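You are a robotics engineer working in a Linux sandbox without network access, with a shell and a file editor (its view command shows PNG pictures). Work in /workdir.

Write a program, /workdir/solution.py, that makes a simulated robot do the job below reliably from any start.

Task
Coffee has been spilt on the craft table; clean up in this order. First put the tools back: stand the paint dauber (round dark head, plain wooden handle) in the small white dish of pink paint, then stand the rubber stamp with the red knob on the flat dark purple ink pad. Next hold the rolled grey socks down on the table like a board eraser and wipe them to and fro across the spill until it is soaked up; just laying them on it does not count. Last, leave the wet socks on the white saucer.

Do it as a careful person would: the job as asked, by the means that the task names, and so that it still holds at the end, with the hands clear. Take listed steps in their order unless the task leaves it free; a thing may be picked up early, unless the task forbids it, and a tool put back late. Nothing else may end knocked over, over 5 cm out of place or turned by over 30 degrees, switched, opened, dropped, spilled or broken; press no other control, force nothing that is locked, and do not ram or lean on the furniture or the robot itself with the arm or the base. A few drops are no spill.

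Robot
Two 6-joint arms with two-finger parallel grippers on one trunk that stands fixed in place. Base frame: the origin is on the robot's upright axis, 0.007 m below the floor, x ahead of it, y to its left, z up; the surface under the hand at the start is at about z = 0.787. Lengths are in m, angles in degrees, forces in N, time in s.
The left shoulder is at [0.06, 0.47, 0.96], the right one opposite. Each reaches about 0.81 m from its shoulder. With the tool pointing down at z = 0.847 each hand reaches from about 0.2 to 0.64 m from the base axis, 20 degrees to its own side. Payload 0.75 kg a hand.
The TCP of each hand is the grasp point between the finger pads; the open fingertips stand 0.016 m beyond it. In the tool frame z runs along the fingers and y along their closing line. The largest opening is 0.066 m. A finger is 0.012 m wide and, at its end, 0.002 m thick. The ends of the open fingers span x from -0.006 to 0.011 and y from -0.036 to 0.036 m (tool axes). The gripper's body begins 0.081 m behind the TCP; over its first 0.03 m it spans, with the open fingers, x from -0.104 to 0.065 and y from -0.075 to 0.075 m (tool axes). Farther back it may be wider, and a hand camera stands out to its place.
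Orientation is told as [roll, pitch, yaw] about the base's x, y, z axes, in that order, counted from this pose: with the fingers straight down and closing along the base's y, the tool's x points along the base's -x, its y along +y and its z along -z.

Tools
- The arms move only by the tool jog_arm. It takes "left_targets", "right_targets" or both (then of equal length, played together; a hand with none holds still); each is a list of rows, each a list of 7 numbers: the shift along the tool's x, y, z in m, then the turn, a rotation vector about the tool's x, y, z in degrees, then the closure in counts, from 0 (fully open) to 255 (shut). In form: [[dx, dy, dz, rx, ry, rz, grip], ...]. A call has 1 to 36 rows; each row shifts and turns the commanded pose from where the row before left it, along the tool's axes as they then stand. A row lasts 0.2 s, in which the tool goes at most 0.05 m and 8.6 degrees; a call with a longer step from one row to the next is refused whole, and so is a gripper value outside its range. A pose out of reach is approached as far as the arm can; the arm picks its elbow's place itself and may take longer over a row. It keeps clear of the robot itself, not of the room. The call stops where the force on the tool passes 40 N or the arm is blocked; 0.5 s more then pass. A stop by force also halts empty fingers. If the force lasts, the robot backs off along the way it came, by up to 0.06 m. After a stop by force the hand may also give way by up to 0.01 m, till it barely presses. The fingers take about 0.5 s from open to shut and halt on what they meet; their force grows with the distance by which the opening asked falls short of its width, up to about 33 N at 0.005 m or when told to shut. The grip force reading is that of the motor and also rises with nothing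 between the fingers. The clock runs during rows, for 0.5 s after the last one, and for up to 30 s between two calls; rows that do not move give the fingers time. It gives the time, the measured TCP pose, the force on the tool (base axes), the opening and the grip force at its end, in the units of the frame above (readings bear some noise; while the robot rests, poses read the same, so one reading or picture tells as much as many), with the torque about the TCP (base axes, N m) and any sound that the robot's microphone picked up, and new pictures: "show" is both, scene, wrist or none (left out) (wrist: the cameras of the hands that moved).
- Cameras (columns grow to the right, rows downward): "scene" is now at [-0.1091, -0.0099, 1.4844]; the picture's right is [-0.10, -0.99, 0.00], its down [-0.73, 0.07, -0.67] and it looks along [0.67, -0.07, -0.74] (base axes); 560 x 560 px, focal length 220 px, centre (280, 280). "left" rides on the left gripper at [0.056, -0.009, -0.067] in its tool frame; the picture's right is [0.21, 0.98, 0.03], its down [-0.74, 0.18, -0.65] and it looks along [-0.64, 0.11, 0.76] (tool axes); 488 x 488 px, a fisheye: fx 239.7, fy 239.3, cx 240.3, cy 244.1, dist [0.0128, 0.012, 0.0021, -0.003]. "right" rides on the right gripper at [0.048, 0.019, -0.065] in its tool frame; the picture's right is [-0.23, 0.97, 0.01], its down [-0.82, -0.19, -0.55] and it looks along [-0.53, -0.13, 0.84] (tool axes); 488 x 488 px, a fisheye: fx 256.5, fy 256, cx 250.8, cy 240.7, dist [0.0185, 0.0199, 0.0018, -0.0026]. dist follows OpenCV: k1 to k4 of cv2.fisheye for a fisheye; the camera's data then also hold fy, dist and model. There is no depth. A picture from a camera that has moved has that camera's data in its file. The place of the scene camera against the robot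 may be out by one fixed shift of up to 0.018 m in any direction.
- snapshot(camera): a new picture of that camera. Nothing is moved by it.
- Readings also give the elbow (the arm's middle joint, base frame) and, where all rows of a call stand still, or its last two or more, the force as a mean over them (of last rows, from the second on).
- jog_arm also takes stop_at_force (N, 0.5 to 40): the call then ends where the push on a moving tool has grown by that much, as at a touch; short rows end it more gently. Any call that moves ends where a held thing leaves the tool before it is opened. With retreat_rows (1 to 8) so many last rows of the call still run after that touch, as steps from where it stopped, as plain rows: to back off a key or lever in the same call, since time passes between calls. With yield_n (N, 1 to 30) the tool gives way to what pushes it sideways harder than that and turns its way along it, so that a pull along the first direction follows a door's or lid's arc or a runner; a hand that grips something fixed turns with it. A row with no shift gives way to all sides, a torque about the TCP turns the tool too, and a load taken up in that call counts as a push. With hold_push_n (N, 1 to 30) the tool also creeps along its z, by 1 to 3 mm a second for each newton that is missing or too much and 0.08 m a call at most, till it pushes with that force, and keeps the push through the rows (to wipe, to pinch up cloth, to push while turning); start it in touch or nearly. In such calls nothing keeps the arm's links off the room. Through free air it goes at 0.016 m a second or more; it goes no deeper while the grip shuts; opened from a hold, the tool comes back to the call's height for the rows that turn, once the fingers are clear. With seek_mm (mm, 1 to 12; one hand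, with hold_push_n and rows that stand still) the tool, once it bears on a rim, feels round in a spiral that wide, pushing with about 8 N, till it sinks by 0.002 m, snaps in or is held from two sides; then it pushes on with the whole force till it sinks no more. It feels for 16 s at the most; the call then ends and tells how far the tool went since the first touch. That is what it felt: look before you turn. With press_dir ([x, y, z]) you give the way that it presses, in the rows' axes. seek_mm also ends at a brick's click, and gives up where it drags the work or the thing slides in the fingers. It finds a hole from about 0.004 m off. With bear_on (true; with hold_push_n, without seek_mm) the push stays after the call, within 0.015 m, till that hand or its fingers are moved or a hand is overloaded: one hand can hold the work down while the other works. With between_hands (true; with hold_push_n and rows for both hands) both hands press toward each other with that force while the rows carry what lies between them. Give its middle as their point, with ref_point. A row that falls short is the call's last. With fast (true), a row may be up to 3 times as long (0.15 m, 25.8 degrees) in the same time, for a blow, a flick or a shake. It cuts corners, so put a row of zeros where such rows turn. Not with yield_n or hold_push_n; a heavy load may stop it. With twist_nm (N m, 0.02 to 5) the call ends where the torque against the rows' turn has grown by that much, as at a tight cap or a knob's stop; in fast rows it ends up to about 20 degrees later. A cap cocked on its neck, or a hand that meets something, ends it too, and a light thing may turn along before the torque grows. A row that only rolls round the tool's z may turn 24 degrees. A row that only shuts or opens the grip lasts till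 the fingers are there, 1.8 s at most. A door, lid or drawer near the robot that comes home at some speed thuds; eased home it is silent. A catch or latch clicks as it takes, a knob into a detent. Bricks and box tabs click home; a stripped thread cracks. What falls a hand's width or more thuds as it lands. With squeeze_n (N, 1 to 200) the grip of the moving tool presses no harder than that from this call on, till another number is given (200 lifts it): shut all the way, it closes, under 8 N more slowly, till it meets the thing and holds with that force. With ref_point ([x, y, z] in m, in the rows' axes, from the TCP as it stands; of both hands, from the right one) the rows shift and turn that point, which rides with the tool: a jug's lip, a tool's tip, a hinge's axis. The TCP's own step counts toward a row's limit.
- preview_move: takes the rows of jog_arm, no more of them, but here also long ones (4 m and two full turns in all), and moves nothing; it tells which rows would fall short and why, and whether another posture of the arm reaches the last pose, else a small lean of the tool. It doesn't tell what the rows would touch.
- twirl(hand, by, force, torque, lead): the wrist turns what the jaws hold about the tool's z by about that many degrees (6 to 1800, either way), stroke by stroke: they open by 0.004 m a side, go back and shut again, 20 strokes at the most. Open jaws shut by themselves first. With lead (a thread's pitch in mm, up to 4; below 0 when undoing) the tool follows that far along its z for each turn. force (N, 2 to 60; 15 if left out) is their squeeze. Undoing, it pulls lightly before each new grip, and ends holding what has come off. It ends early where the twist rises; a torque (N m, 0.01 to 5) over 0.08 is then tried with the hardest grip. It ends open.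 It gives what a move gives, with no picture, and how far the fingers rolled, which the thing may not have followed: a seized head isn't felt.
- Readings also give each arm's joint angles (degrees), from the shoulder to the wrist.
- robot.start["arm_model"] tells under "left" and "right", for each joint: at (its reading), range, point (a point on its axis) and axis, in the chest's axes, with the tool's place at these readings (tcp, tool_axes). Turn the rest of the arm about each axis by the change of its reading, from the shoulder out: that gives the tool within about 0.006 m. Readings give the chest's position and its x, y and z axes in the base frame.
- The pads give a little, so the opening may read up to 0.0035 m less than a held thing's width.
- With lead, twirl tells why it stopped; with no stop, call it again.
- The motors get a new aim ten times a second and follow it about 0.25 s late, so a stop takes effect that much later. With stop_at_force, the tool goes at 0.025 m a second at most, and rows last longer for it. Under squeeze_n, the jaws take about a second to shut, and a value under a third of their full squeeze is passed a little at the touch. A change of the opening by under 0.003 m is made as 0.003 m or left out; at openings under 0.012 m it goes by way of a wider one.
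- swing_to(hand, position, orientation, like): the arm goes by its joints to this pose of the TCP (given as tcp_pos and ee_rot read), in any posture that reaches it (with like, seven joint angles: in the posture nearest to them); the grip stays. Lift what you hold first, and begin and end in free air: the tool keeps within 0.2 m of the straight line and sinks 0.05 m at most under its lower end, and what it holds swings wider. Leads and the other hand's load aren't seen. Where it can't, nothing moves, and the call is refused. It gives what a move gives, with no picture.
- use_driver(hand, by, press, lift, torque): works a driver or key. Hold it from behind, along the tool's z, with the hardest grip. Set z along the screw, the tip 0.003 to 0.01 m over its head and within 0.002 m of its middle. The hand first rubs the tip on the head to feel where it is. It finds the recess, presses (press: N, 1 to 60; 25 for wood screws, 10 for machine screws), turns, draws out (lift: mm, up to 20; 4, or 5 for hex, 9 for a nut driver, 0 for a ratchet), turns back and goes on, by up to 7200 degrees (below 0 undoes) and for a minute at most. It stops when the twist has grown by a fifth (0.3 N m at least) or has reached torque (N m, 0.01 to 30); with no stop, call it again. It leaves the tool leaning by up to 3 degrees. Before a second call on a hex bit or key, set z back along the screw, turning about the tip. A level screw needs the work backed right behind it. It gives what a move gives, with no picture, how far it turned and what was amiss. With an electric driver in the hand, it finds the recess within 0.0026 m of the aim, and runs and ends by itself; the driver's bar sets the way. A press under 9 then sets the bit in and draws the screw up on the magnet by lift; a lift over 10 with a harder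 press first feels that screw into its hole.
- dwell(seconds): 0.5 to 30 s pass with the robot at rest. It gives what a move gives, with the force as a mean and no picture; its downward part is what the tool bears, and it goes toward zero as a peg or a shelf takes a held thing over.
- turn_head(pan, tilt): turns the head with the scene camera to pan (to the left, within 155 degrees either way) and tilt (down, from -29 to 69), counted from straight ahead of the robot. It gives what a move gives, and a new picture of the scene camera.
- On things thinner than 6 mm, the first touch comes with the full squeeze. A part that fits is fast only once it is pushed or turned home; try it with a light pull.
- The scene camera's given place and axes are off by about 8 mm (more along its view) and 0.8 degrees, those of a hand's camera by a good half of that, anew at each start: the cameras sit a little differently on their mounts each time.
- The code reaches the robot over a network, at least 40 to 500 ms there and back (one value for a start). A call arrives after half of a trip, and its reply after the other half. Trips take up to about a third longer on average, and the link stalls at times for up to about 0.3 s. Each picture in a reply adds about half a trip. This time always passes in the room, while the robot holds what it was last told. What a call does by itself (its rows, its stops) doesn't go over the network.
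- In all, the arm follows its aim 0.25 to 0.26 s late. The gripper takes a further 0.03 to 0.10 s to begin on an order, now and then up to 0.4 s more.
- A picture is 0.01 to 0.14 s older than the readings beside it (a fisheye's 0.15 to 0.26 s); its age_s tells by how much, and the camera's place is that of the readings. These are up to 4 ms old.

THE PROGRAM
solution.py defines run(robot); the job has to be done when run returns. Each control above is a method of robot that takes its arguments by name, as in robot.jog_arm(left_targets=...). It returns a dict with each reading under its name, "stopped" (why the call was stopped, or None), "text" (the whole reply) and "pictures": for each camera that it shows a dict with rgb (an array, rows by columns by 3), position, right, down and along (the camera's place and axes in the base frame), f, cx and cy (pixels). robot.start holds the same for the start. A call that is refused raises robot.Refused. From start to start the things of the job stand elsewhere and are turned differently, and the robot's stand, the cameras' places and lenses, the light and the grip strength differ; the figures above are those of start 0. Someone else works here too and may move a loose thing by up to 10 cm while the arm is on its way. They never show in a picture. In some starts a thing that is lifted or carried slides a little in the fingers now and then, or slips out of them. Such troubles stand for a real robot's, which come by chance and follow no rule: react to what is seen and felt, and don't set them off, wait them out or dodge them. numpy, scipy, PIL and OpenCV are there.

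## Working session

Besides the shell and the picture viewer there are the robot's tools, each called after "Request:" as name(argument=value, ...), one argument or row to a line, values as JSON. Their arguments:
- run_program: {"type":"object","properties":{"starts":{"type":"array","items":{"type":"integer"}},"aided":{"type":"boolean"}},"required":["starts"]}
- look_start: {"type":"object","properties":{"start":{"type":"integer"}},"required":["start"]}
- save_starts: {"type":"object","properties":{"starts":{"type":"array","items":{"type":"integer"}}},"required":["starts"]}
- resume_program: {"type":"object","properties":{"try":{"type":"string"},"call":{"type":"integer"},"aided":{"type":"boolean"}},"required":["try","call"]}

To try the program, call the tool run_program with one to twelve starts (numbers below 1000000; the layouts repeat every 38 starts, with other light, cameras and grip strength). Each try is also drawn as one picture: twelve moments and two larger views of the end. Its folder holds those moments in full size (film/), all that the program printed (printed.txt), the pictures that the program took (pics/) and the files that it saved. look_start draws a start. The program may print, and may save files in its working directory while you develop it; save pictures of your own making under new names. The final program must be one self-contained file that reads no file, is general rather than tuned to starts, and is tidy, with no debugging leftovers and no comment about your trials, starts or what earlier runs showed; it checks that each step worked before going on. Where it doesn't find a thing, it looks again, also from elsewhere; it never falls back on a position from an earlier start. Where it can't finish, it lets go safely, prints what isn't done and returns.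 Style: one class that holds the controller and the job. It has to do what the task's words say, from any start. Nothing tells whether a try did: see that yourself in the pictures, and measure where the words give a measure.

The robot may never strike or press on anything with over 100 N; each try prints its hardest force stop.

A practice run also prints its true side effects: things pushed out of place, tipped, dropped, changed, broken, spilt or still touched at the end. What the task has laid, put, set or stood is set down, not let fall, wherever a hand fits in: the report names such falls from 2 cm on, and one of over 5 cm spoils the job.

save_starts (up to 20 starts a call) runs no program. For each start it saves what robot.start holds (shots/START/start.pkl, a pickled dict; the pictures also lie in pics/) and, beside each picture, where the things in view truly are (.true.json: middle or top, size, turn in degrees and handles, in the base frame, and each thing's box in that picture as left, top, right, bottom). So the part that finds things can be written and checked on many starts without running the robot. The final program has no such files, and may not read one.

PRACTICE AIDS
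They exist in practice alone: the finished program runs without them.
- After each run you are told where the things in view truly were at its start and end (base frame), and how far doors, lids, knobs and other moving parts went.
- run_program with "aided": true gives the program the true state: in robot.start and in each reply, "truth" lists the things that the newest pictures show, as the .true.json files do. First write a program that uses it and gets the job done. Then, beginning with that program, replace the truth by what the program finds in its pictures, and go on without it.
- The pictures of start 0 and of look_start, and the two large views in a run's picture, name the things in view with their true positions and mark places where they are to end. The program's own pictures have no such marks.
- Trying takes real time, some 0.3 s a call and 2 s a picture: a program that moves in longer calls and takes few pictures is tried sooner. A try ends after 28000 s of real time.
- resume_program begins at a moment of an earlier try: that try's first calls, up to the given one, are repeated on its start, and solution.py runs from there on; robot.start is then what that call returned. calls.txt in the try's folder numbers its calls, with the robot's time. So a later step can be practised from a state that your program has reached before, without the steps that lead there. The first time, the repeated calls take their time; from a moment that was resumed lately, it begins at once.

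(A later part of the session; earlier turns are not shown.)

View /workdir/v/a.png

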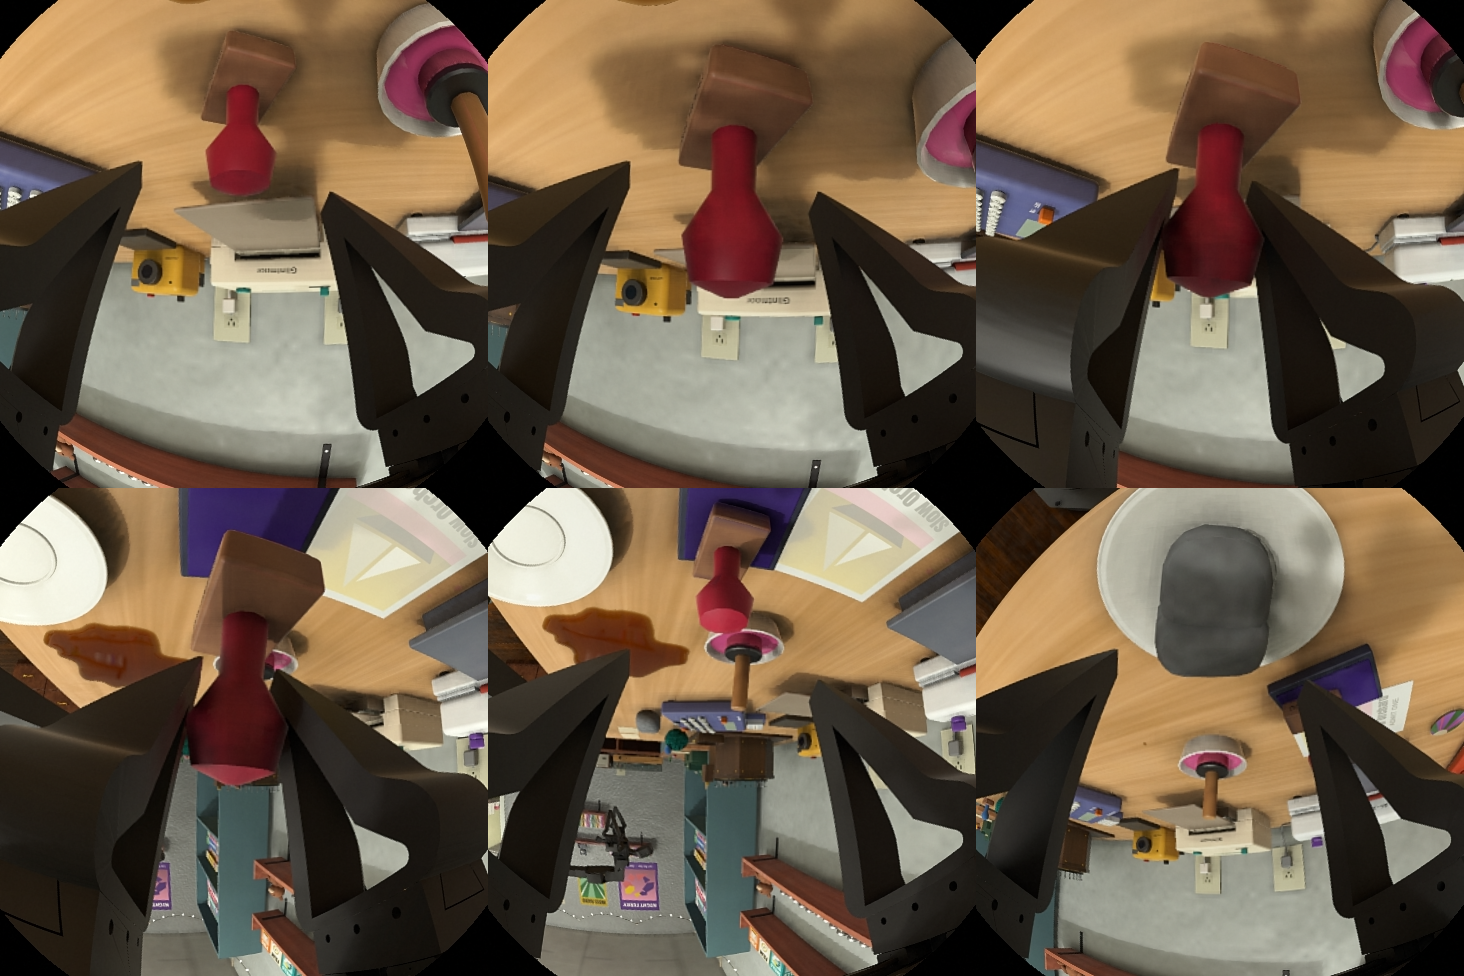

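```bash
cd /workdir && wc -l src/*.py && cat src/d_job.py | head -420
```

```text
  123 src/a_shapes.py
  410 src/b_vision.py
  200 src/c_arms.py
  766 src/d_job.py
 1499 total


# ---------------------------------------------------------------- the controller and the job

RELAY_COST = 2.5
ATTEMPTS = 10
CARRY_GAP, PASSING_GAP = 0.038, 0.026
FEW_DROPS = 0.02
# For each round of wiping: the share of the spill left that warrants it, and the socks' gaps to the saucer and to all else.
WIPE_ROUNDS = ((0.005, 0.016, 0.018), (0.002, 0.003, 0.012), (0.005, 0, 0.005), (0.05, -0.004, 0.003))
OPEN, SHUT = 0, 255
# The light, round dauber needs little force while it hangs upright; a hard squeeze could fling it away if it slipped.
GENTLE_SQUEEZE, FULL_SQUEEZE = 11, 200
ROWS_A_CALL = 36


class TableCleaner:
    """Drives the robot through the job. A step that fails raises RuntimeError and is tried anew after a fresh look."""

    def __init__(self, robot):
        self.robot = robot
        self.reading = robot.start
        self.arms = {hand: SimpleNamespace(grip=OPEN, squeeze=FULL_SQUEEZE, bias=-SAG, mount=np.zeros(3)) for hand in SIDES}
        for hand in SIDES:
            self.take_up_pose(hand)
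        self.gains = {}
        self.things = {}
        self.lost = set(SHAPES)
        self.misses = {name: [] for name in SHAPES}
        self.shifts = {}
        self.held, self.tried_grips = None, []
        self.handled, self.at_home = set(), set()
        self.wet, self.spill, self.clutter, self.free = np.zeros((4, *CELLS.shape[:2]), bool)
        self.wiping_begun = False
        self.wiping_rounds = dict.fromkeys(SIDES, 0)

    # ------------------------------------------------------------ moving

    def tcp(self, hand):
        return np.array(self.reading[f"{hand}_tcp_pos"]), turn("xyz", self.reading[f"{hand}_ee_rot"]) @ DOWN

    def pose(self, hand):
        return np.r_[self.tcp(hand)[0], self.arms[hand].goal[3:]]

    def opening(self, hand):
        return self.reading[f"{hand}_opening"]

    def holds(self, hand):
        return self.held is not None and self.held.hand == hand

    def has_slipped_out(self):
        return "left the tool" in self.reading["text"] or self.opening(self.held.hand) < SHAPES[self.held.name].grip_width[0]

    def stopped_by_friction(self, hand):
        """Near full stretch the joints' friction alone reads as a large force along the arm, which can stop a move."""
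        wrist, force = wrist_of(hand, self.pose(hand)), np.array(self.reading[f"{hand}_ft_force"])
        along, across = abs(force @ unit(wrist)), length(np.cross(force, unit(wrist)))
        return bool(self.reading["stopped"]) and length(wrist) > 0.56 and along > 20 and across < 8

    def landed_finger(self, hand):
        """The side (1 or -1 along the tool's y) of an open finger that holds the hand up on something, or else 0."""
        arm, push = self.arms[hand], self.reading[f"{hand}_ft_force"][2]
        if arm.grip != OPEN or self.pose(hand)[2] - arm.goal[2] < 0.008 or push < 12:
            return 0
        return 1 if self.reading[f"{hand}_wrist_torque"] @ self.tcp(hand)[1][:, 0] < 0 else -1

    def take_up_pose(self, hand):
        """Go on from where the arm is read to be, which is its command at the start and after a stop."""
        arm = self.arms[hand]
        tcp, tool = self.tcp(hand)
        heading = wrap(bearing(tool[:, 1]) - 90 - bearing(tcp - SHOULDERS[hand])) + bearing(tcp - SHOULDERS[hand])
        fingers = tool[:, 2] @ turn("z", heading)
        arm.goal = np.r_[tcp, heading, np.degrees(np.arctan2(fingers[0], -fingers[2]))]
        arm.aim, arm.play = (tcp, tool), np.zeros(3)

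    def rows_to(self, hand, pose):
        arm = self.arms[hand]
        old_tcp, tool = arm.aim
        arm.aim = with_lead(hand, within_wrist_range(hand, pose), arm.bias + FRICTION * arm.play)
        shift, rotation = arm.aim[0] - old_tcp, spin_of(tool.T @ arm.aim[1])
        count = int(max(length(shift) / 0.049, np.degrees(length(rotation)) / 8.5)) + 1
        shift, rotation = shift / count @ tool, rotation / count
        return [[*(shift @ spin(row * rotation)).tolist(), *np.degrees(rotation).tolist(), arm.grip] for row in range(count)]

    def jog(self, hand, rows, show="none"):
        arm = self.arms[hand]
        while rows:
            batch, rows = rows[:ROWS_A_CALL], rows[ROWS_A_CALL:]
            self.reading = self.robot.jog_arm(**{f"{hand}_targets": batch}, squeeze_n=arm.squeeze, show="none" if rows else show)
            stopped = self.reading["stopped"] or ("out of reach" in self.reading["text"] and "the arm could not take a pose")
            if stopped:
                self.take_up_pose(hand)
            if self.holds(hand) and self.has_slipped_out():
                self.let_go()
                raise RuntimeError("it slipped out of the fingers")
            if stopped or not rows and length(self.tcp(hand)[0] - arm.goal[:3]) > 0.035:
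                raise RuntimeError(stopped or "the hand was held up on its way")
        return self.reading.get("pictures")

    def follow(self, hand, start, poses, show="none"):
        """Play one pose a row, with each joint's command led by its friction in the way that it turns."""
        arm = self.arms[hand]
        rows = []
        for pose, turned in zip(poses, np.diff(arm_angles(hand, np.array([start, *poses])), axis=0)):
            arm.play = np.clip(arm.play + np.clip(turned / 0.1, -1, 1), -1, 1)
            rows += self.rows_to(hand, pose)
        arm.goal = np.array(poses[-1])
        return self.jog(hand, rows + [[0, 0, 0, 0, 0, 0, arm.grip]] * (0 if show == "none" else 2), show)

    def travel(self, hand, poses, show, restarts=5):
        """Follow poses through free air, and learn from where the arm comes to rest."""
        try:
            pictures = self.follow(hand, self.pose(hand), poses, show)
        except RuntimeError:
            if not (restarts and self.stopped_by_friction(hand)):
                raise
            reached = length(poses[:, :3] - self.tcp(hand)[0]).argmin()
            return self.travel(hand, poses[min(reached + 1, len(poses) - 1):], show, restarts - 1)
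        if not self.landed_finger(hand):
            missing = arm_angles(hand, poses[-1]) - arm_angles(hand, self.pose(hand))
            self.arms[hand].bias = np.clip(self.arms[hand].bias + 0.7 * missing, -SAG - 1.2, -SAG + 1.2)
        return pictures

    def move(self, hand, *goals, stride=0.02, show="none"):
        stops = [self.pose(hand), *goals]
        return self.travel(hand, np.vstack([eased(hand, a, b, stride) for a, b in zip(stops, stops[1:])]), show)

    @staticmethod
    def check_reach(hand, pose):
        if length(wrist_of(hand, pose)) > LONGEST_STRETCH - 0.002:
            raise RuntimeError("the place is further off than planned")

    def lower_to_touch(self, hand, pose):
        """Come down on `pose` in small steps until the held thing bears; friction stalls the arm too, but only briefly."""
        self.check_reach(hand, pose)
        arm, gap = self.arms[hand], CARRY_GAP - 0.008
        self.follow(hand, self.pose(hand), eased(hand, self.pose(hand), pose + gap * RISE, 0.01))
        stalls = 0
        for rise in np.arange(gap - 0.004, -0.035, -0.004):
            before = self.pose(hand)[2]
            if rise < 0.012:
                arm.squeeze = FULL_SQUEEZE
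            self.follow(hand, arm.goal, [pose + (rise + 0.002) * RISE, pose + rise * RISE])
            height, push = self.pose(hand)[2], self.reading[f"{hand}_ft_force"][2]
            stalls = stalls + 1 if before - height < 0.002 else 0
            if stalls and push > 14 or height - arm.goal[2] > 0.0045 and stalls >= (1 if height < pose[2] + 0.004 else 3):
                return
        raise RuntimeError("nothing bore it where it was to be set down")

    def set_grip(self, hand, grip, squeeze=FULL_SQUEEZE):
        self.arms[hand].grip, self.arms[hand].squeeze = grip, squeeze
        self.jog(hand, [[0, 0, 0, 0, 0, 0, grip]] * 3)

    def let_go(self):
        """Open the holding hand; the thing is next looked for where the hand had it."""
        hand, thing = self.held.hand, self.held_thing()
        self.enter(hand, thing)
        self.held = None
        self.set_grip(hand, OPEN)

    def park(self, hand):
        """Take an empty hand up and out of the scene camera's way."""
        arm = self.arms[hand]
        goal = np.array([0.33, SHOULDERS[hand][1], 1.05, 0, 0])
        if arm.grip == SHUT:
            self.set_grip(hand, OPEN)
        if length(arm.goal - goal) > 0.01:
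            pose = self.pose(hand)
            self.move(hand, drawn_back(pose, max(ROUGH_TABLE_Z + 0.15 - pose[2], 0)), goal, stride=0.03)
        if arm.grip != OPEN:
            self.set_grip(hand, OPEN)

    def carry(self, goal, show="none"):
        """Take the held thing to a pose low over the table, round tall things where that saves lifting it over them."""
        hand, name = self.held.hand, self.held.name
        start, shift = self.pose(hand), self.shift(hand, goal)
        tops = ROUGH_TABLE_Z + shift[2] + np.maximum(ndimage.maximum_filter(self.heights(name), 9) + PASSING_GAP, CARRY_GAP)
        load = np.vstack(body_of(self.held))
        routes = []
        for bulge in (0, -0.04, -0.08, -0.12, 0.04, 0.08, 0.12):
            way = np.vstack([start, eased(hand, start, goal, 0.016, bulge)])
            points = np.concatenate([hand_points(way, self.opening(hand)).reshape(len(way), -1, 3),
                                     way[:, None, :3] + load @ tool_axes(way).swapaxes(1, 2)], 1)
            needed = way[:, 2] + (lookup(tops, points - shift) - points[..., 2]).max(1)
            needed[[0, -1]] = np.maximum(needed, way[:, 2])[[0, -1]]
            rows_apart = np.abs(np.subtract.outer(range(len(way)), range(len(way))))
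            way[:, 2] = (needed - CLIMB * np.maximum(rows_apart - 1, 0)).max(1)
            stretch = length(wrist_of(hand, way))
            unfit = ramp(wrist_bend(hand, way)[:, 0], 0.16, -0.5) + ramp(stretch, LONGEST_STRETCH, 0.62)
            unfit += 0.006 * ramp(stretch, 0.56, LONGEST_STRETCH)
            routes.append((way[:, 2].mean() + 0.03 * edge_risk(way).mean() + 0.05 * abs(bulge) + 3 * unfit.max(), way))
        way = min(routes, key=lambda route: route[0])[1]
        if way[0, 2] > start[2] + 0.004:
            self.move(hand, way[0], stride=0.012)
        descent = eased(hand, way[-1], goal, 0.012) if way[-1, 2] > goal[2] + 0.001 else way[:0]
        return self.travel(hand, np.vstack([way[1:], descent]), show)

    # ------------------------------------------------------------ looking

    def shift(self, hand, place):
        """What to add to a place on the scene camera's map to get the place at which a hand finds it."""
        if not self.shifts:
            return np.zeros(3)
        weights = [(1 if by == hand else 0.1) / (0.05 + length(at[:2] - place[:2])) ** 2
                   for (by, _), (at, _) in self.shifts.items()]
        return np.average([shift for _, shift in self.shifts.values()], axis=0, weights=weights)

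    def held_thing(self):
        tcp, tool = self.tcp(self.held.hand)
        return thing_at(self.held.name, tcp + tool @ self.held.foot, tool @ self.held.axes)

    def hold(self, hand, thing):
        """Note how a thing sits in the hand, and with which tilt and on which point (its sole) it is to be set down."""
        tcp, tool = self.tcp(hand)
        tilt, lean = upright_tilt(thing, tool)
        sole, corners = thing.foot, np.vstack(body_of(thing))
        if lean > SELF_RIGHTING + 4:
            tilt, sole = self.pose(hand)[4], at_height(corners.mean(0), corners[:, 2].min())
        self.held = thing_at(thing.name, (thing.foot - tcp) @ tool, tool.T @ thing.axes)
        vars(self.held).update(hand=hand, tilt=tilt, sole=(sole - tcp) @ tool, stands=sole is thing.foot)

    def enter(self, hand, thing):
        """Put a thing on the map, as a hand has found it."""
        foot = thing.foot - self.shift(hand, thing.foot)
        upright = thing_at(thing.name, at_height(foot, ROUGH_TABLE_Z), turn("z", bearing(thing.axes[:, 0])))
        self.things[thing.name] = thing_at(thing.name, foot, thing.axes) if has_fallen(thing) else upright
        self.lost.discard(thing.name)

    def view(self, camera, pictures=None):
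        """A camera's picture, ready for finding things, with the robot itself blanked out."""
        picture = (pictures or self.robot.snapshot(camera=camera)["pictures"])[camera]
        if camera not in self.gains:
            self.gains[camera] = white_balance(np.asarray(picture["rgb"], np.uint8))
        if camera == "scene":
            view = make_view(picture, self.gains[camera], 0)
            parts = [part for hand in SIDES for part in arm_parts(hand, self.reading[f"{hand}_elbow"], *self.tcp(hand))]
            hide_before_table(view)
            view.hidden |= silhouette(view, parts + (body_of(self.held_thing()) if self.held else []), 7)
        else:
            tcp, tool = self.tcp(camera)
            view = make_view(picture, self.gains[camera], tool @ self.arms[camera].mount)
            finger = np.vstack([FINGER, FINGER_ROOT]) + (0, self.opening(camera) / 2, 0)
            view.hidden |= silhouette(view, [tcp + finger * (1, side, 1) @ tool.T for side in (1, -1)], 2)
        view.hidden |= meet_level(view, view.rays, STAND_TOP)[..., 0] < STAND_EDGE
        return view

    def calibrate(self, hand):
        """Find the hand camera's true place and its colour cast, with the open fingers seen against the room."""
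        pictures = self.robot.start["pictures"]
        picture = pictures[hand] if hand in pictures else self.robot.snapshot(camera=hand)["pictures"][hand]
        self.gains[hand] = white_balance(np.asarray(picture["rgb"], np.uint8))
        mount, contrast = mount_error(picture, *self.tcp(hand))
        if contrast > 0.3:
            self.arms[hand].mount = mount

    def level_of(self, name):
        return ROUGH_TABLE_Z + (SHAPES[SHAPES[name].home].seat if name in self.at_home else 0)

    def update_things(self, view):
        """Enter what the scene camera shows in the map; tell for each thing if it is there, moved, gone or hidden."""
        states = {name: "gone" for name in SHAPES if not self.held or name != self.held.name}
        for look in (self.confirm, self.seek):
            for name in [name for name, state in states.items() if state == "gone"]:
                states[name] = look(view, name)
                if states[name] != "gone" and name in self.at_home:
                    hide_behind(view, self.things[name], SHAPES[name].home, 1)
                elif states[name] != "gone":
                    view.hidden |= silhouette(view, body_of(self.things[name]), 1)
        return states

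    def confirm(self, view, name):
        if name in self.lost:
            return "gone"
        old = thing_at(name, at_height(self.things[name].foot, self.level_of(name)), self.things[name].axes)
        hidden = view.hidden[silhouette(view, [point_of(old, part) for part in SHAPES[name].coloured])]
        if hidden.sum() >= 0.4 * hidden.size or has_fallen(old):
            return "hidden"
        thing = fit(view, old)
        if thing.match < GOOD_MATCH or length(thing.foot - old.foot) > (0.04 if name in self.at_home else 0.02):
            return "gone"
        self.things[name] = thing
        return "there"

    def seek(self, view, name):
        """Look for a thing about its last place, or anywhere if it has none; what stands in it hides much of it."""
        allowed = sum((around(miss, 0.03) for miss in self.misses[name]), np.zeros(self.free.shape)) < 2
        expected, least_in_view = None, 0.6
        if name in self.things:
            allowed &= around(self.things[name].foot, 0.17) & (distance_from(self.free) < SHAPES[name].extent + 0.02)
            for guest in (guest for guest in self.at_home - self.lost if SHAPES[guest].home == name):
                expected = thing_at(name, at_height(self.things[guest].foot, ROUGH_TABLE_Z), self.things[name].axes)
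                least_in_view = 0.3
        thing = find(view, name, self.level_of(name), allowed, expected)
        if not thing or thing.in_view < least_in_view or thing.match < SURE_MATCH or not lookup(allowed, thing.foot[None])[0]:
            return "gone"
        self.things[name] = thing
        self.lost.discard(name)
        return "moved"

    def update_table(self, view):
        """Map where the table is wet, right up to the saucer's rim, free or cluttered; what is hidden stays as last seen."""
        seen = from_above(view, np.ones(view.hidden.shape), ROUGH_TABLE_Z) > 0.99
        coffee, bare = (from_above(view, mask, ROUGH_TABLE_Z) > 0.5 for mask in (view.masks["coffee"], view.bare))
        if not self.wiping_begun:
            self.spill = ndimage.binary_fill_holes(largest_patch(ndimage.binary_opening(coffee | self.wet & ~seen, iterations=2)))
        self.wet = np.where(seen, coffee, self.wet)
        if "saucer" in self.things:
            by_rim = around(self.things["saucer"].foot, SHAPES["saucer"].extent + 0.025)
            self.wet[by_rim] = sample(view.masks["coffee"], project(view, at_height(CELLS[by_rim], ROUGH_TABLE_Z))) > 0.5
        self.wet &= distance_from(self.spill) < 0.025
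        self.clutter = ndimage.binary_opening(np.where(seen, ~bare, self.clutter), iterations=2) & ~self.spill
        self.free = ndimage.binary_closing(np.where(seen, bare, self.free))

    def draw_aside(self, hand):
        """Hold a thing out of the scene camera's way, over a free part of the table on its hand's side."""
        middle = CELLS[self.spill].mean(0)[1] if self.spill.any() else 0
        self.carry(self.resting_pose((0.4, middle + 0.29 * SIDES[hand])) + CARRY_GAP * RISE)

    def survey(self):
        """Clear the view and map the table; things that are not found are searched for from elsewhere."""
        for hand in sorted(SIDES, key=self.holds):
            self.draw_aside(hand) if self.holds(hand) else self.park(hand)
        for pan in (None, None, 0, -25, 15):
            view = self.view("scene", None if pan is None else self.robot.turn_head(pan=pan, tilt=50)["pictures"])
            self.lost |= {name for name, state in self.update_things(view).items() if state == "gone"}
            self.update_table(view)
            if len(self.things) == len(SHAPES) and self.spill.any():
                break
        for name in sorted(self.lost):
            self.search_with_hands(name)
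        self.at_home = {name for name in self.at_home if self.is_over_home(name)}

    def is_over_home(self, name):
        home = SHAPES[name].home
        if self.lost & {name, home} or has_fallen(self.things[name]):
            return False
        return length((self.things[name].foot - self.things[home].foot)[:2]) < SHAPES[home].leeway + 0.01

    def search_with_hands(self, name):
        """Look down on the table from place after place, beginning where the thing was last seen."""
        def look_at(place, radius, beyond):
            view = self.view(hand, self.move(hand, lookout(hand, place, beyond), stride=0.03, show="wrist"))
            thing = find_any_way_up(view, name, ROUGH_TABLE_Z + self.shift(hand, place)[2], around(place, radius))
            return thing if thing and thing.match > GOOD_MATCH else None

        last = self.things[name].foot[:2] if name in self.things else np.array([0.42, -0.1])
        places = [np.array([x, y]) for x in (0.33, 0.52) for y in np.arange(-0.6, 0.5, 0.15)]
        for place in [last, *sorted(places, key=lambda place: length(place - last))[:6 if name in self.things else None]]:
            hand = other_hand(self.held.hand) if self.held else nearer_hand(place)
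            if not self.held:
                self.park(other_hand(hand))
            elif hand != nearer_hand(place):
                continue
            glimpse = look_at(place, 0.2, -0.02)
            found = glimpse and look_at(point_of(glimpse, SHAPES[name].centre), 0.08, 0.05)
            if found and found.in_view > 0.7:
                self.enter(hand, found)
                break
        else:
            self.things.pop(name, None)
        for hand in SIDES:
            if not self.holds(hand):
                self.park(hand)

    def place_of(self, name):
        if name in self.lost:
            raise LookupError(f"the {name} was not found")
        return self.things[name]

    def check_unmoved(self, pictures):
        """Make sure that the plan still fits the table; the names of the things that are seen in their places."""
        states = self.update_things(self.view("scene", pictures))
        for name, state in states.items():
            if state == "moved":
                raise RuntimeError(f"the {name} has moved")
        return {name for name, state in states.items() if state == "there"}

    def sight(self, hand, view, name, unmoved):
        """Find a mapped thing with a hand's camera, and note how far off the map is there."""
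        mapped = self.place_of(name)
        shift = self.shift(hand, mapped.foot)
        expected = thing_at(name, mapped.foot + shift, mapped.axes)
        thing = find_any_way_up(view, name, ROUGH_TABLE_Z + shift[2], around(expected.foot, 0.1), expected)
        if not thing or thing.match < GOOD_MATCH or has_fallen(thing) and name not in self.handled:
            self.misses[name].append(mapped.foot)
            self.lost.add(name)
            raise RuntimeError(f"the hand's camera does not show the {name} where it was expected")
        surprise = length(thing.foot - expected.foot)
        doubted_before = any(length(miss - mapped.foot) < 0.01 for miss in self.misses[name])
        if has_fallen(mapped) or has_fallen(thing):
            self.enter(hand, thing)
            if thing.axes[:, 2] @ mapped.axes[:, 2] < 0.92 or surprise > 0.035:
                raise RuntimeError(f"the {name} lies differently than was thought")
        elif self.shifts and surprise < 0.035 or name in unmoved or doubted_before:
            self.shifts[hand, name] = mapped.foot, thing.foot - mapped.foot
        else:
            self.misses[name].append(mapped.foot)
            raise RuntimeError(f"the {name} may have moved")
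        return thing

    @staticmethod
    def sight_again(view, thing):
        """Find a thing anew; a much poorer fit at about the same place only confirms it, for like colours lie behind it."""
        again = refit(view, thing)
        moved = length(again.foot - thing.foot)
        if again.match < (0.5 if has_fallen(thing) else GOOD_MATCH) or moved > 0.035:
            raise RuntimeError(f"the {thing.name} is no longer where it was")
        return thing if again.match < thing.match - (0.03 if has_fallen(thing) else 0.08) and moved < 0.02 else again

    def check_hold(self, view):
        """See if the held tool has slid in the fingers; like colours behind it can blur its outline, so doubt a small gain."""
        before = fit(view, self.held_thing(), stages=())
        fits = [fit(view, thing_at(before.name, point_of(before, -slide * UP), before.axes)) for slide in (0, 0.012, 0.024)]
        now = max(fits, key=lambda thing: thing.match - 2 * length(thing.foot - before.foot))
        if now.match > min(CLEAN_MATCH, max(before.match + 0.12, GOOD_MATCH)):
            self.hold(self.held.hand, now)

    # ------------------------------------------------------------ planning

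    def heights(self, *without):
```

```bash
cd /workdir && sed -n 420,770p src/d_job.py
```

```text
    def heights(self, *without):
        """How high things stand on each cell of the map."""
        heights = 0.035 * self.clutter
        heights[CELLS[..., 0] + self.shift(None, np.array([STAND_EDGE, 0]))[0] < STAND_EDGE] = STAND_TOP - ROUGH_TABLE_Z
        for name, thing in self.things.items():
            for part in body_of(thing) if name not in without else []:
                heights = np.maximum(heights, footprint(part) * (part[:, 2].max() - ROUGH_TABLE_Z))
        return heights

    def room(self, *without):
        """The distance from each point over the table to the nearest thing."""
        return ndimage.distance_transform_edt(self.heights(*without)[..., None] <= np.arange(0, 0.15, CELL)) * CELL

    def grips(self, hand, name, feet, tilts, room, along=None):
        """For each foot and tilt, the cost of the best heading and its pose; `along` fixes the heading's line."""
        feet = np.atleast_2d(feet)
        shift = self.shift(hand, feet.mean(0))
        outward = bearing(feet - SHOULDERS[hand])[:, None, None]
        twists = np.arange(-75, 76, 15) if along is None else wrap(along + np.array([0, 180]) - outward)
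        poses = grip_poses(name, feet[:, None, None] + shift, outward + twists, np.array(tilts)[:, None])
        costs = grip_costs(hand, poses, room, shift)
        return costs.min(-1), np.take_along_axis(poses, costs.argmin(-1)[..., None, None], -2)[..., 0, :]

    def wet_beyond(self, hand, tilts):
        """For each tilt, the wet cells that the socks cannot reach in that hand."""
        reach = PLANNED_STRETCH + 0.015 + HAND * np.sin(np.radians(tilts))
        return length(CELLS[self.wet] - SHOULDERS[hand][:2]) > np.atleast_1d(reach)[:, None]

    def home_grips(self, hand, name, tilts, room):
        home = SHAPES[name].home
        costs, poses = self.grips(hand, name, self.place_of(home).foot + SHAPES[home].seat * UP, tilts, room)
        if name == "socks" and self.may_wipe(other_hand(hand)):
            costs = costs + 20 * (self.wet_beyond(hand, tilts).any(1) | (not self.may_wipe(hand) and not self.is_soaked_up()))
        return costs[0], poses[0]

    def free_spots(self, name, wanted):
        """Spots among the wanted cells on which a thing can wait, and a penalty for each: crowded, wet or near the edge."""
        space = distance_from(~self.free | (self.heights(name) > 0)) - (0.03 if name in TOOLS else 0.04)
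        penalties = 8 * ramp(space, 0.04, 0.005) ** 2 + NEVER * (space < 0.005) + edge_risk(CELLS)
        if name in TOOLS:
            penalties += 5 * ramp(distance_from(self.wet), 0.05, 0.02) + 2 * edge_risk(CELLS) + ramp(space, 0.08, 0.03)
        wanted = wanted & (np.indices(wanted.shape) % 4 == 0).all(0)
        return at_height(CELLS[wanted], ROUGH_TABLE_Z), penalties[wanted]

    def resting_pose(self, near):
        """The pose that sets the held thing on a free spot close to `near`; the socks must leave the spill in view."""
        hand, name = self.held.hand, self.held.name
        spots, penalties = self.free_spots(name, around(np.array(near), 0.25))
        shift = self.shift(hand, np.array(near))
        poses = self.easiest_poses(spots + shift)
        penalties += np.abs(poses[:, 3] - bearing(spots + shift - SHOULDERS[hand])) / 15
        if name == "socks":
            penalties += 6 * ramp(lookup(distance_from(self.spill), spots), 0.16, 0.08)
        return poses[np.argmin(penalties + grip_costs(hand, poses, self.room(name), shift) + 25 * length(spots[:, :2] - near))]

    def relay_grips(self, hand, name, tilts, room):
        """For each tilt, the best free spot at which the other hand can take the thing over: cost and pose."""
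        spots, penalties = self.free_spots(name, (np.abs(CELLS[..., 1]) < 0.22) & (CELLS[..., 0] < 0.6))
        usable = penalties < penalties.min() + 12
        spots, along = spots[usable], None if SHAPES[name].is_round else 90
        taker, few_tilts = other_hand(hand), np.arange(5, SHAPES[name].most_tilt + 1, 10)
        home = SHAPES[name].home
        onward = self.grips(taker, name, spots, few_tilts, room, along)[0]
        onward = onward + self.grips(taker, name, self.place_of(home).foot + SHAPES[home].seat * UP, few_tilts, room)[0]
        costs, poses = self.grips(hand, name, spots, tilts, room, along)
        costs = costs + (RELAY_COST + penalties[usable] + onward.min(1))[:, None]
        if name == "socks" and self.may_wipe(hand):
            costs = costs + 5 * (self.wet_beyond(hand, tilts) & self.wet_beyond(taker, 20)).any(1)
        return costs.min(0), poses[costs.argmin(0), np.arange(len(tilts))]

    def errand_options(self, hand, thing):
        """Grips on a standing thing, each with what the whole errand then costs."""
        form = SHAPES[thing.name]
        room, tilts = self.room(thing.name, form.home), np.arange(0, form.most_tilt + 1, 5)
        costs, poses = self.grips(hand, thing.name, thing.foot, tilts, room, None if form.is_round else bearing(thing.axes[:, 0]))
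        fair = costs[0] < min(costs.min() + 8, NEVER)
        if fair.any():
            onward = [plan(hand, thing.name, tilts[fair], room)[0] for plan in (self.home_grips, self.relay_grips)]
            yield from zip(costs[0, fair] + np.min(onward, 0), poses[0, fair])

    def righting_options(self, hand, thing):
        """Grips on a fallen tool, with their costs; those with which it can only be laid elsewhere cost more."""
        shift, outward = self.shift(hand, thing.foot), bearing(thing.foot - SHOULDERS[hand])
        thing, room = thing_at(thing.name, thing.foot + shift, thing.axes), self.room(thing.name)
        for end, askew, tilt in product((0, 180), (0, -35, 35, -50, 50), range(-35, 31, 5)):
            pose = grip_on(thing, outward + wrap(bearing(thing.axes[:, 2]) + end + askew - outward), tilt)
            lean = upright_tilt(thing, tool_axes(pose))[1]
            cost = grip_costs(hand, pose, room, shift, SHAPES[thing.name].grip_width[1] + NARROW_PLAY) + 3 * ramp(tilt, 10, 30)
            yield cost + (0.15 * lean if lean <= SELF_RIGHTING else 10 + abs(askew) / 5), pose

    def plan_pick(self, name):
        """The hand and the pose with which the thing is best taken; grips like those that have failed cost more."""
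        def failures(pose):
            return sum((np.abs(pose - tried) < (0.03, 0.03, 0.03, 20, 12)).all() for tried in self.tried_grips)

        thing = self.place_of(name)
        options = self.righting_options if has_fallen(thing) else self.errand_options
        cost, pose, hand = min(((*option, hand) for hand in SIDES for option in options(hand, thing)),
                               key=lambda option: option[0] + 3 * failures(option[1]), default=(NEVER, None, None))
        if cost >= NEVER:
            raise LookupError("no way was found to reach it or its place")
        return hand, pose

    def plan_strokes(self, saucer_gap, other_gap):
        """Lines of poses that wipe what this hand can reach while the socks keep these gaps; each begins on a roomy spot."""
        hand = self.held.hand
        shift = self.shift(hand, CELLS[self.spill].mean(0))

        def poses_at(places):
            return self.easiest_poses(at_height(places, ROUGH_TABLE_Z) + shift)

        near = distance_from(self.wet) < 0.09
        poses = poses_at(CELLS[near])
        gaps = np.minimum(signed_distance(self.heights("socks") > 0) - saucer_gap,
                          signed_distance(self.heights("socks", "saucer") > 0) - other_gap)
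        socks = poses[:, None, :3] + np.vstack(body_of(self.held)) @ tool_axes(poses).swapaxes(1, 2)
        hand_room = lookup(self.room("socks"), hand_points(poses, self.opening(hand)) - shift + 0.003 * UP).min((1, 2))
        clearance, feasible = np.zeros(near.shape), (strain(hand, poses) < NEVER) & (hand_room > 0.01)
        clearance[near] = feasible * np.minimum(lookup(gaps, socks - shift).min(1), 0.018)
        allowed = clearance > 0
        if not allowed.any():
            return []
        distance, nearest = ndimage.distance_transform_edt(~allowed, CELL, return_indices=True)
        wet = self.wet & (distance < 0.045)
        groups, count = ndimage.label(distance_from(wet) < 0.025)
        strokes = []
        for group in range(1, count + 1):
            line = wiping_lanes(CELLS[wet & (groups == group)], (SHOULDERS[hand] - shift)[:2])
            cells = tuple(np.clip(np.round((line - ZONE_LOW) / CELL).astype(int), 0, np.array(wet.shape) - 1).T)
            line = np.where(allowed[cells][:, None], line, CELLS[nearest[0][cells], nearest[1][cells]])
            for piece in np.split(line, 1 + np.flatnonzero(length(np.diff(line, axis=0)) > 0.045)):
                if length(np.ptp(piece, axis=0)) > 0.015:
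                    touchdown = CELLS.reshape(-1, 2)[np.argmax(clearance - 0.35 * length(CELLS - piece[0]))]
                    strokes.append(poses_at(in_strides([touchdown, *piece])))
        return strokes

    def holding_poses(self, places, headings):
        """The poses in which the held thing rests on the given places."""
        poses = np.stack(np.broadcast_arrays(*np.moveaxis(places, -1, 0), headings, self.held.tilt), -1)
        poses[..., :3] -= tool_axes(poses) @ self.held.sole
        return poses

    def easiest_poses(self, places):
        """Holding poses that head straight out from the shoulder, or as little aside as the wrist needs."""
        hand, places = self.held.hand, places[:, None]
        twists = np.arange(0 if self.held.stands else 70, 136, 5)
        poses = self.holding_poses(places, bearing(places - SHOULDERS[hand]) + SIDES[hand] * twists)
        return poses[np.arange(len(poses)), np.argmin(strain(hand, poses) + twists / 80, 1)]

    # ------------------------------------------------------------ the steps

    def approach(self, hand, name, pose):
        self.park(other_hand(hand))
        pictures = self.move(hand, pose + 0.04 * RISE, pose, stride=0.03, show="both")
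        return self.sight(hand, self.view(hand, pictures), name, self.check_unmoved(pictures))

    def pick(self, name):
        """Steer the fingers round a thing by the hand's camera and take it."""
        form = SHAPES[name]
        if not self.shifts:
            hand = nearer_hand(self.place_of(name).foot)
            self.approach(hand, name, lookout(hand, self.place_of(name).foot))
        hand, pose = self.plan_pick(name)
        thing, aside = self.approach(hand, name, drawn_back(pose, 0.08)), 0

        def goal_at(rise):
            goal = grip_on(thing, *pose[3:])
            goal[:3] += aside * tool_axes(goal)[:, 1]
            goal[2] = max(goal[2], ROUGH_TABLE_Z + self.shift(hand, goal)[2] + 0.003)
            return drawn_back(goal, rise)

        def steer(rise, tolerance):
            """Close in on the goal, look by look; False if a finger lands on something on the way."""
            nonlocal thing
            for _ in range(4):
                thing = self.sight_again(self.view(hand, self.move(hand, goal_at(rise), stride=0.012, show="wrist")), thing)
                if self.landed_finger(hand) or length((goal_at(rise) - self.pose(hand))[:3] * (1, 1, 0.7)) < tolerance:
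                    break
            return not self.landed_finger(hand)

        self.check_reach(hand, goal_at(0))
        self.handled.add(name)
        self.tried_grips.append(pose)
        for sidestep in (0.005, 0.003, 0.002, 0):
            if steer(0.04, 0.005) and steer(0.028 if has_fallen(thing) else 0, 0.004 if name in TOOLS else 0.012):
                break
            if name in TOOLS or not sidestep:
                raise RuntimeError("a finger came down on something")
            aside += sidestep * self.landed_finger(hand)
        if has_fallen(thing):
            self.set_grip(hand, round(SHUT * (1 - (form.grip_width[1] + NARROW_PLAY) / (2 * OPEN_HALF))))
            self.follow(hand, self.pose(hand), eased(hand, self.pose(hand), goal_at(0), 0.006))
            self.follow(hand, goal_at(0), [goal_at(0) + np.clip(goal_at(0) - self.pose(hand), 0.005 * RISE - 0.007, 0.007)])
        off_middle = self.tcp(hand)[0] - goal_at(0)[:3]
        hangs = name in TOOLS and not has_fallen(thing)
        self.set_grip(hand, SHUT, GENTLE_SQUEEZE if hangs and name == "dauber" else FULL_SQUEEZE)
        if not form.grip_width[0] < self.opening(hand) < form.grip_width[1]:
            raise RuntimeError("the fingers did not close on it")
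        closing_line = self.tcp(hand)[1][:, 1]
        self.hold(hand, thing_at(name, thing.foot + closing_line * (off_middle @ closing_line), thing.axes))
        if hangs:
            self.lift()
        self.tried_grips = []

    def lift(self):
        """Lift a standing tool a little; if it slides in the fingers, stand it down again for a fresh grip."""
        hand, foot, pose = self.held.hand, self.held_thing().foot, self.pose(self.held.hand)
        view = self.view(hand, self.move(hand, pose + CARRY_GAP * RISE, stride=0.012, show="wrist"))
        height = self.held_thing().foot[2]
        self.check_hold(view)
        if self.held_thing().foot[2] < height - 0.009 and len(self.tried_grips) < 3:
            self.set_down(self.holding_poses(foot, pose[3]))
            raise RuntimeError("it slid in the fingers")

    def set_down(self, pose):
        """Lower the held thing until it bears, open the hand and draw it back; the pictures from there."""
        hand = self.held.hand
        self.lower_to_touch(hand, pose)
        self.follow(hand, self.pose(hand), [self.pose(hand)])
        self.let_go()
        return self.move(hand, drawn_back(self.pose(hand), 0.07), stride=0.012, show="wrist")

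    def put_at(self, place, heading):
        hand, name = self.held.hand, self.held.name
        pictures = self.carry(self.holding_poses(place, heading) + CARRY_GAP * RISE, show="both")
        self.check_unmoved(pictures)
        if name in TOOLS and self.held.stands:
            self.check_hold(self.view(hand, pictures))
        self.set_down(self.holding_poses(place, heading))

    def put_by(self):
        """Set the held thing on a free spot in easy reach, upright if the grip allows it."""
        shoulder = SHOULDERS[self.held.hand][:2]
        pose = self.resting_pose(shoulder + 0.48 * unit(self.pose(self.held.hand)[:2] - shoulder))
        self.put_at(pose[:3] + tool_axes(pose) @ self.held.sole, pose[3])

    def deliver(self):
        """Set the held thing down in its place, or else where it can be taken anew by a hand that gets it there."""
        hand, name = self.held.hand, self.held.name
        form, room = SHAPES[name], self.room(name, SHAPES[name].home)
        (home_cost, home_pose), (relay_cost, relay_pose) = (plan(hand, name, np.array([self.held.tilt]), room)
                                                            for plan in (self.home_grips, self.relay_grips))
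        if has_fallen(self.held_thing()) or min(home_cost[0], relay_cost[0]) >= NEVER:
            return self.put_by()
        goes_home = home_cost[0] <= relay_cost[0]
        pose = home_pose[0] if goes_home else relay_pose[0]
        foot, heading = pose[:3] + tool_axes(pose) @ PINCH - form.grip_height * UP, pose[3]
        if goes_home and name in TOOLS:
            self.stand_at_home(foot, heading)
        else:
            self.put_at(foot, heading)
        if goes_home:
            self.at_home.add(name)
            self.things[name].foot = self.things[form.home].foot

    def stand_at_home(self, foot, heading):
        """Stand the held tool on the middle of its seat, as the hand's camera shows both, and see that it stays so."""
        hand, name = self.held.hand, self.held.name
        home = SHAPES[name].home
        pictures = self.carry(drawn_back(self.holding_poses(foot, heading), 0.02) + 0.022 * RISE, show="both")
        unmoved, view = self.check_unmoved(pictures), self.view(hand, pictures)
        self.check_hold(view)
        hide_behind(view, self.held_thing(), home, 5)
        seat = self.sight(hand, view, home, unmoved)
        foot = point_of(seat, SHAPES[home].seat * UP)
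        pose = self.holding_poses(foot, heading)
        self.check_reach(hand, pose)
        self.move(hand, pose + 0.032 * RISE, stride=0.012)
        view = self.view(hand, self.set_down(pose))
        tool = self.sight_again(view, thing_at(name, foot, np.eye(3)))
        hide_behind(view, tool, home, 3)
        if lean_of(tool) > 18 or length((tool.foot - self.sight_again(view, seat).foot)[:2]) > SHAPES[home].leeway:
            raise RuntimeError(f"it does not stand well on the {home}")

    def is_soaked_up(self):
        return self.wiping_begun and self.wet.sum() <= FEW_DROPS * self.spill.sum()

    def may_wipe(self, hand):
        """Whether another round is due; those close to other things wait while the other hand has a turn to come."""
        is_last_turn = self.wiping_rounds[other_hand(hand)] or self.is_soaked_up()
        rounds = WIPE_ROUNDS[self.wiping_rounds[hand]:None if is_last_turn else 2]
        return bool(rounds) and self.wet.sum() > rounds[0][0] * self.spill.sum()

    def wipe(self):
        """Rub the held socks over the wet places, look, and go over what is left."""
        hand = self.held.hand
        while self.may_wipe(hand):
            strokes = self.plan_strokes(*WIPE_ROUNDS[self.wiping_rounds[hand]][1:])
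            for stroke in strokes:
                self.check_unmoved(self.carry(stroke[0] + CARRY_GAP * RISE, show="scene"))
                self.wiping_begun = True
                self.lower_to_touch(hand, stroke[0])
                lowest = self.pose(hand)[2] - 0.006
                for piece in np.array_split(stroke, len(stroke) // 24 + 1):
                    piece[:, :2] -= WIPE_SPLAY * unit(piece[:, :2] - SHOULDERS[hand][:2])
                    piece[:, 2] = max(self.pose(hand)[2], lowest) - WIPE_PRESS
                    self.follow(hand, self.arms[hand].goal, piece)
            self.wiping_rounds[hand] += 1
            if strokes:
                self.survey()

    def work(self):
        """Do the first thing that is not yet done, over and over, each time from a fresh look at the table."""
        name, attempts = ERRANDS[0], dict.fromkeys(ERRANDS, 0)
        while attempts[name] < ATTEMPTS:
            try:
                self.survey()
                if len(self.at_home) == len(ERRANDS):
                    return
                if not self.held:
                    name = next(name for name in ERRANDS if name not in self.at_home)
                    self.pick(name)
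                if name == "socks":
                    self.wipe()
                self.deliver()
            except (RuntimeError, self.robot.Refused) as setback:
                print(f"{name}: {setback}")
            except (LookupError, ValueError) as dead_end:
                print(f"{name}: {dead_end}")
                attempts[name] += ATTEMPTS // 3
            attempts[name] += 1

    def clear_hands(self):
        """Set down whatever is still held, on a free spot or else straight below, and take both hands away."""
        def set_down_here():
            self.set_down(self.pose(self.held.hand) - CARRY_GAP * RISE)

        for release in (self.put_by, set_down_here, set_down_here, self.let_go):
            with suppress(RuntimeError, self.robot.Refused):
                if self.held:
                    release()
        for hand in SIDES:
            with suppress(RuntimeError, self.robot.Refused):
                self.park(hand)

    def run(self):
        for hand in SIDES:
            self.calibrate(hand)
        self.work()
        self.clear_hands()
        undone = [f"the {name} not on the {SHAPES[name].home}" for name in ERRANDS if name not in self.at_home]
        undone += [] if self.is_soaked_up() else ["the coffee not soaked up"]
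        print("Not done: " + "; ".join(undone) if undone else "Done.")


def run(robot):
    TableCleaner(robot).run()
```

```bash
cd /workdir && cat src/a_shapes.py; cat build.sh; cat debug_tail.py
```

```text
"""Clean the craft table: put the dauber and the stamp back, wipe up the coffee, leave the socks on the saucer.

The scene camera maps the table. Every grasp and every set-down is then steered by the hand's own camera,
which fits the outline of a simple solid model to the thing's colour. What no single arm can carry all the
way is set down on a free spot and taken up again by the other arm.
"""
from contextlib import suppress
from itertools import product
from types import SimpleNamespace

import cv2
import numpy as np
from scipy import ndimage
from scipy.optimize import least_squares
from scipy.spatial.transform import Rotation

UP = np.array([0.0, 0.0, 1.0])
ROUGH_TABLE_Z = 0.78
ZONE_LOW, ZONE_HIGH = np.array([0.18, -0.85]), np.array([0.76, 0.6])
WORK_MIDDLE, WORK_HALF_SIZE = np.array([0.42, -0.12]), np.array([0.26, 0.48])
CELL = 0.005
CELLS = np.stack(np.meshgrid(*(np.arange(a, b, CELL) for a, b in zip(ZONE_LOW, ZONE_HIGH)), indexing="ij"), -1)


# ---------------------------------------------------------------- small geometry

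def turn(order, angles):
    """Rotation matrices from Euler angles in degrees, for any leading shape."""
    angles = np.asarray(angles, float)
    lead = angles.shape if len(order) == 1 else angles.shape[:-1]
    return Rotation.from_euler(order, angles.reshape(-1, len(order)), degrees=True).as_matrix().reshape(*lead, 3, 3)


def spin(vector):
    return Rotation.from_rotvec(vector).as_matrix()


def spin_of(matrix):
    return Rotation.from_matrix(matrix).as_rotvec()


def length(vectors):
    return np.linalg.norm(vectors, axis=-1)


def unit(vectors):
    return vectors / np.maximum(length(vectors), 1e-9)[..., None]


def bearing(vectors):
    return np.degrees(np.arctan2(vectors[..., 1], vectors[..., 0]))


def wrap(angle, period=360):
    return (angle + period / 2) % period - period / 2


def at_height(xy, z):
    xy = np.asarray(xy, float)[..., :2]
    return np.concatenate([xy, np.broadcast_to(z, xy.shape[:-1])[..., None]], -1)


def ramp(value, zero, one):
    return np.clip((value - zero) / (one - zero), 0, 1)


def lookup(grid, points):
    """Values of a flat or a spatial map of the table at the given points."""
    index = (points[..., :grid.ndim] - at_height(ZONE_LOW, ROUGH_TABLE_Z)[:grid.ndim]) / CELL
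    return ndimage.map_coordinates(grid.astype(np.float32), np.moveaxis(index, -1, 0), order=1, mode="nearest")


# ---------------------------------------------------------------- the things, as convex parts standing on z = 0

def lathe(*profile, sides=20):
    """Corners of a solid of revolution from (radius, height) pairs in mm."""
    angles = np.arange(sides) * 2 * np.pi / sides
    return np.array([(r * np.cos(a), r * np.sin(a), z) for r, z in profile for a in angles]) / 1000


def block(half_x, half_y, bottom, top):
    return np.array([(x, y, z) for x in (-half_x, half_x) for y in (-half_y, half_y) for z in (bottom, top)]) / 1000


def pillow(centre, half_sizes, power):
    ball = lathe(*((np.cos(a), np.sin(a)) for a in np.linspace(-1.35, 1.35, 8)), sides=16)
    ball /= (np.abs(ball) ** power).sum(1, keepdims=True) ** (1 / power)
    return (ball * half_sizes + centre) / 1000


def shape(colour, coloured, others=(), masking=(), window=None, is_round=True, size_spread=0.02, lean_spread=1.5, **facts):
    """`coloured` parts show the colour, `masking` parts hide some of it, and it is seen through the `window`."""
    corners = np.vstack(coloured)
    centre = (corners.min(0) + corners.max(0)) / 2
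    return SimpleNamespace(colour=colour, coloured=coloured, masking=masking, window=window, is_round=is_round,
                           body=[*coloured, *masking, *others], centre=centre, size_spread=size_spread, lean_spread=lean_spread,
                           extent=length(corners - centre).max(), **facts)


SHAPES = {
    "dauber": shape("black", [lathe((20, 21), (20, 25.5), (18, 28))],
                    masking=[lathe((8, 28), (8, 85)), lathe((18, 0), (18.5, 21))],
                    lean_spread=4, grip_height=0.06, grip_width=(0.006, 0.024), most_tilt=65, home="dish",
                    flanks=[((18.5, 2), (18.5, 19)), ((8, 36), (8, 57)), ((8, 61), (8, 82))],
                    rims=[(18, 0, -1), (19.5, 21, 0), (19, 27.5, 1), (7.5, 85, 1)],
                    bands={"dark": [(19.5, 24.5, 0)], "tan": [(18, 15, 0), (7, 50, 0), (7, 64, 0), (7, 78, 0)]}),
    "stamp": shape("red", [lathe((6, 42), (13.5, 56), (11, 68.5), (1, 72)), lathe((7.2, 23), (6, 43))],
                   others=[lathe((31, 0), (31, 23))],
                   lean_spread=4, grip_height=0.052, grip_width=(0.006, 0.032), most_tilt=65, home="pad",
                   flanks=[((7, 29), (6, 41)), ((7, 44), (13, 55)), ((13.3, 57), (11.3, 67))], rims=[(11, 69, 1)],
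                   bands={"red": [(5, 36, 0), (9, 50, 0), (11, 58, 0), (9, 65, 0)]}),
    "socks": shape("grey", [pillow((-19, 0, 28), (20, 30, 21), 3.5), pillow((1, 0, 23), (39.7, 27.7, 19.5), 3)],
                   is_round=False, size_spread=0.03,
                   lean_spread=0.3, grip_height=0.035, grip_width=(0.015, 0.062), most_tilt=35, home="saucer"),
    "dish": shape("pink", [lathe((36.5, 15), (30, 17))], others=[lathe((34, 0), (42, 25))], window=lathe((41, 26)),
                  seat=0.006, leeway=0.018),
    "pad": shape("purple", [block(45, 30, 14, 15)], others=[block(50, 35, 0, 14)], is_round=False,
                 seat=0.015, leeway=0.018),
    "saucer": shape("white", [lathe((73, 17), (73, 20), (40, 3), sides=32)], size_spread=0.06,
                    seat=0.008, leeway=0.03),
}
TOOLS = ("dauber", "stamp")
ERRANDS = (*TOOLS, "socks")
#!/bin/bash
# ./build.sh [extra files appended]
cd /workdir && cat src/[a-z]_*.py "$@" > solution.py && python3 -c "import ast;ast.parse(open('solution.py').read())" && wc -l solution.py


# ================= development only
def run(robot):
    import pickle, time, traceback
    np.set_printoptions(precision=3, suppress=True, linewidth=220)
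    TN = {'dauber':'paint dauber','stamp':'rubber stamp','socks':'rolled socks','dish':'dish of pink paint','pad':'ink pad','saucer':'saucer'}
    out = open('trace.txt', 'w'); log = []; truth = {}; depth = [0]; maps = []
    def say(*a): print(' ' * depth[0], *a, file=out, flush=True)
    def note(r, what):
        for t in r.get('truth', []):
            if not (t['name'] == 'rubber stamp' and t['centre'][1] < -.6): truth[t['name']] = t
        log.append(dict(what=what, r={k: v for k, v in r.items() if k not in ('pictures', 'truth')}, truth=dict(truth),
                        pics={c: {k: v for k, v in p.items() if k != 'rgb'} for c, p in (r.get('pictures') or {}).items()}))
    class Proxy:
        start = robot.start; Refused = robot.Refused
        def __getattr__(s, n):
            def call(**kw):
                r = getattr(robot, n)(**kw); note(r, n)
                extra = [l for l in r['text'].split('\n') if not l.startswith(('left_','right_','chest','head','time','right joints','left joints','stops so far','stopped in'))]
                if n != 'snapshot' and (r['stopped'] or extra): say('!!', len(log) - 1, n, r['stopped'], extra)
                return r
            return call
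    note(robot.start, 'start')
    job = TableCleaner(Proxy())
    def fmt(x):
        if isinstance(x, SimpleNamespace) and hasattr(x, 'foot'):
            t = truth.get(TN[x.name]); e = ''
            if t: e = f" err {((x.foot - [*t['centre'][:2], t['foot_top_z'][0]]) * 1000).round()} truetilt {t['tilt']}"
            return f"<{x.name} {x.foot} m{x.match:.2f} v{x.in_view:.2f} lean {lean_of(x):.0f} yaw {bearing(x.axes[:, 0]):.0f}{e}>"
        if isinstance(x, (SimpleNamespace, dict)): return '.'
        if isinstance(x, np.ndarray): return str(x) if x.size < 7 else f'arr{x.shape}'
        if isinstance(x, (list, tuple)): return '(' + ' '.join(map(fmt, x)) + ')'
        return str(x)
    def trace(name, enter):
        f = getattr(job, name)
        def g(*a, **k):
            if enter: say(f"#{len(log) - 1} t{job.reading['time']} > {name}", *map(fmt, a))
            depth[0] += 1
            try: r = f(*a, **k)
            except Exception as e: say('xx', name, repr(e)); raise
            finally: depth[0] -= 1
            if name == 'follow':
                h = a[0]; arm = job.arms[h]
                say(f"#{len(log) - 1} {h[0]} to {arm.goal} miss {((job.pose(h) - arm.goal)[:3] * 1000).round(1)} play {arm.play.round(1)} bias {arm.bias.round(2)} F{length(np.array(job.reading[h + '_ft_force'])):.0f} op {job.opening(h)}")
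            elif name == 'update_things':
                say(f"#{len(log) - 1} scene", *[f"{n[:3]}:{s}" + (f"{job.things[n].match:.2f}" if s in ('there', 'moved') else '') for n, s in r.items()]); [say('    ', fmt(job.things[n])) for n, s in r.items() if s == 'moved']
            elif name == 'update_table':
                say('wet', job.wet.sum(), 'of', job.spill.sum()); maps.append((len(log) - 1, job.wet, job.spill, job.clutter, job.free, dict(job.things)))
            elif name == 'plan_strokes':
                say('strokes', fmt(r)); maps.append((len(log) - 1, [s.copy() for s in r]))
            elif name == 'check_hold': say(f'#{len(log) - 1} held', fmt(job.held_thing()), 'tilt', round(job.held.tilt), job.held.foot)
            elif not enter: say(f"#{len(log) - 1} {name} =", fmt(r))
            return r
        setattr(job, name, g)
    for n in 'survey pick deliver wipe lower_to_touch let_go set_grip search_with_hands put_by'.split():
        if hasattr(job, n): trace(n, True)
    for n in 'follow update_things update_table sight sight_again plan_pick plan_strokes check_hold'.split(): trace(n, False)
    try:
        globals().get('EXPERIMENT', lambda j, say, truth: j.run())(job, say, truth)
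    except Exception:
        traceback.print_exc(); say(traceback.format_exc())
    finally:
        say('mounts', {h: a.mount for h, a in job.arms.items()}, 'cpu', time.process_time(), 'time', job.reading['time'])
        pickle.dump(dict(log=log, maps=maps, gains=job.gains, mounts={h: a.mount for h, a in job.arms.items()}), open('log.pkl', 'wb'))
```

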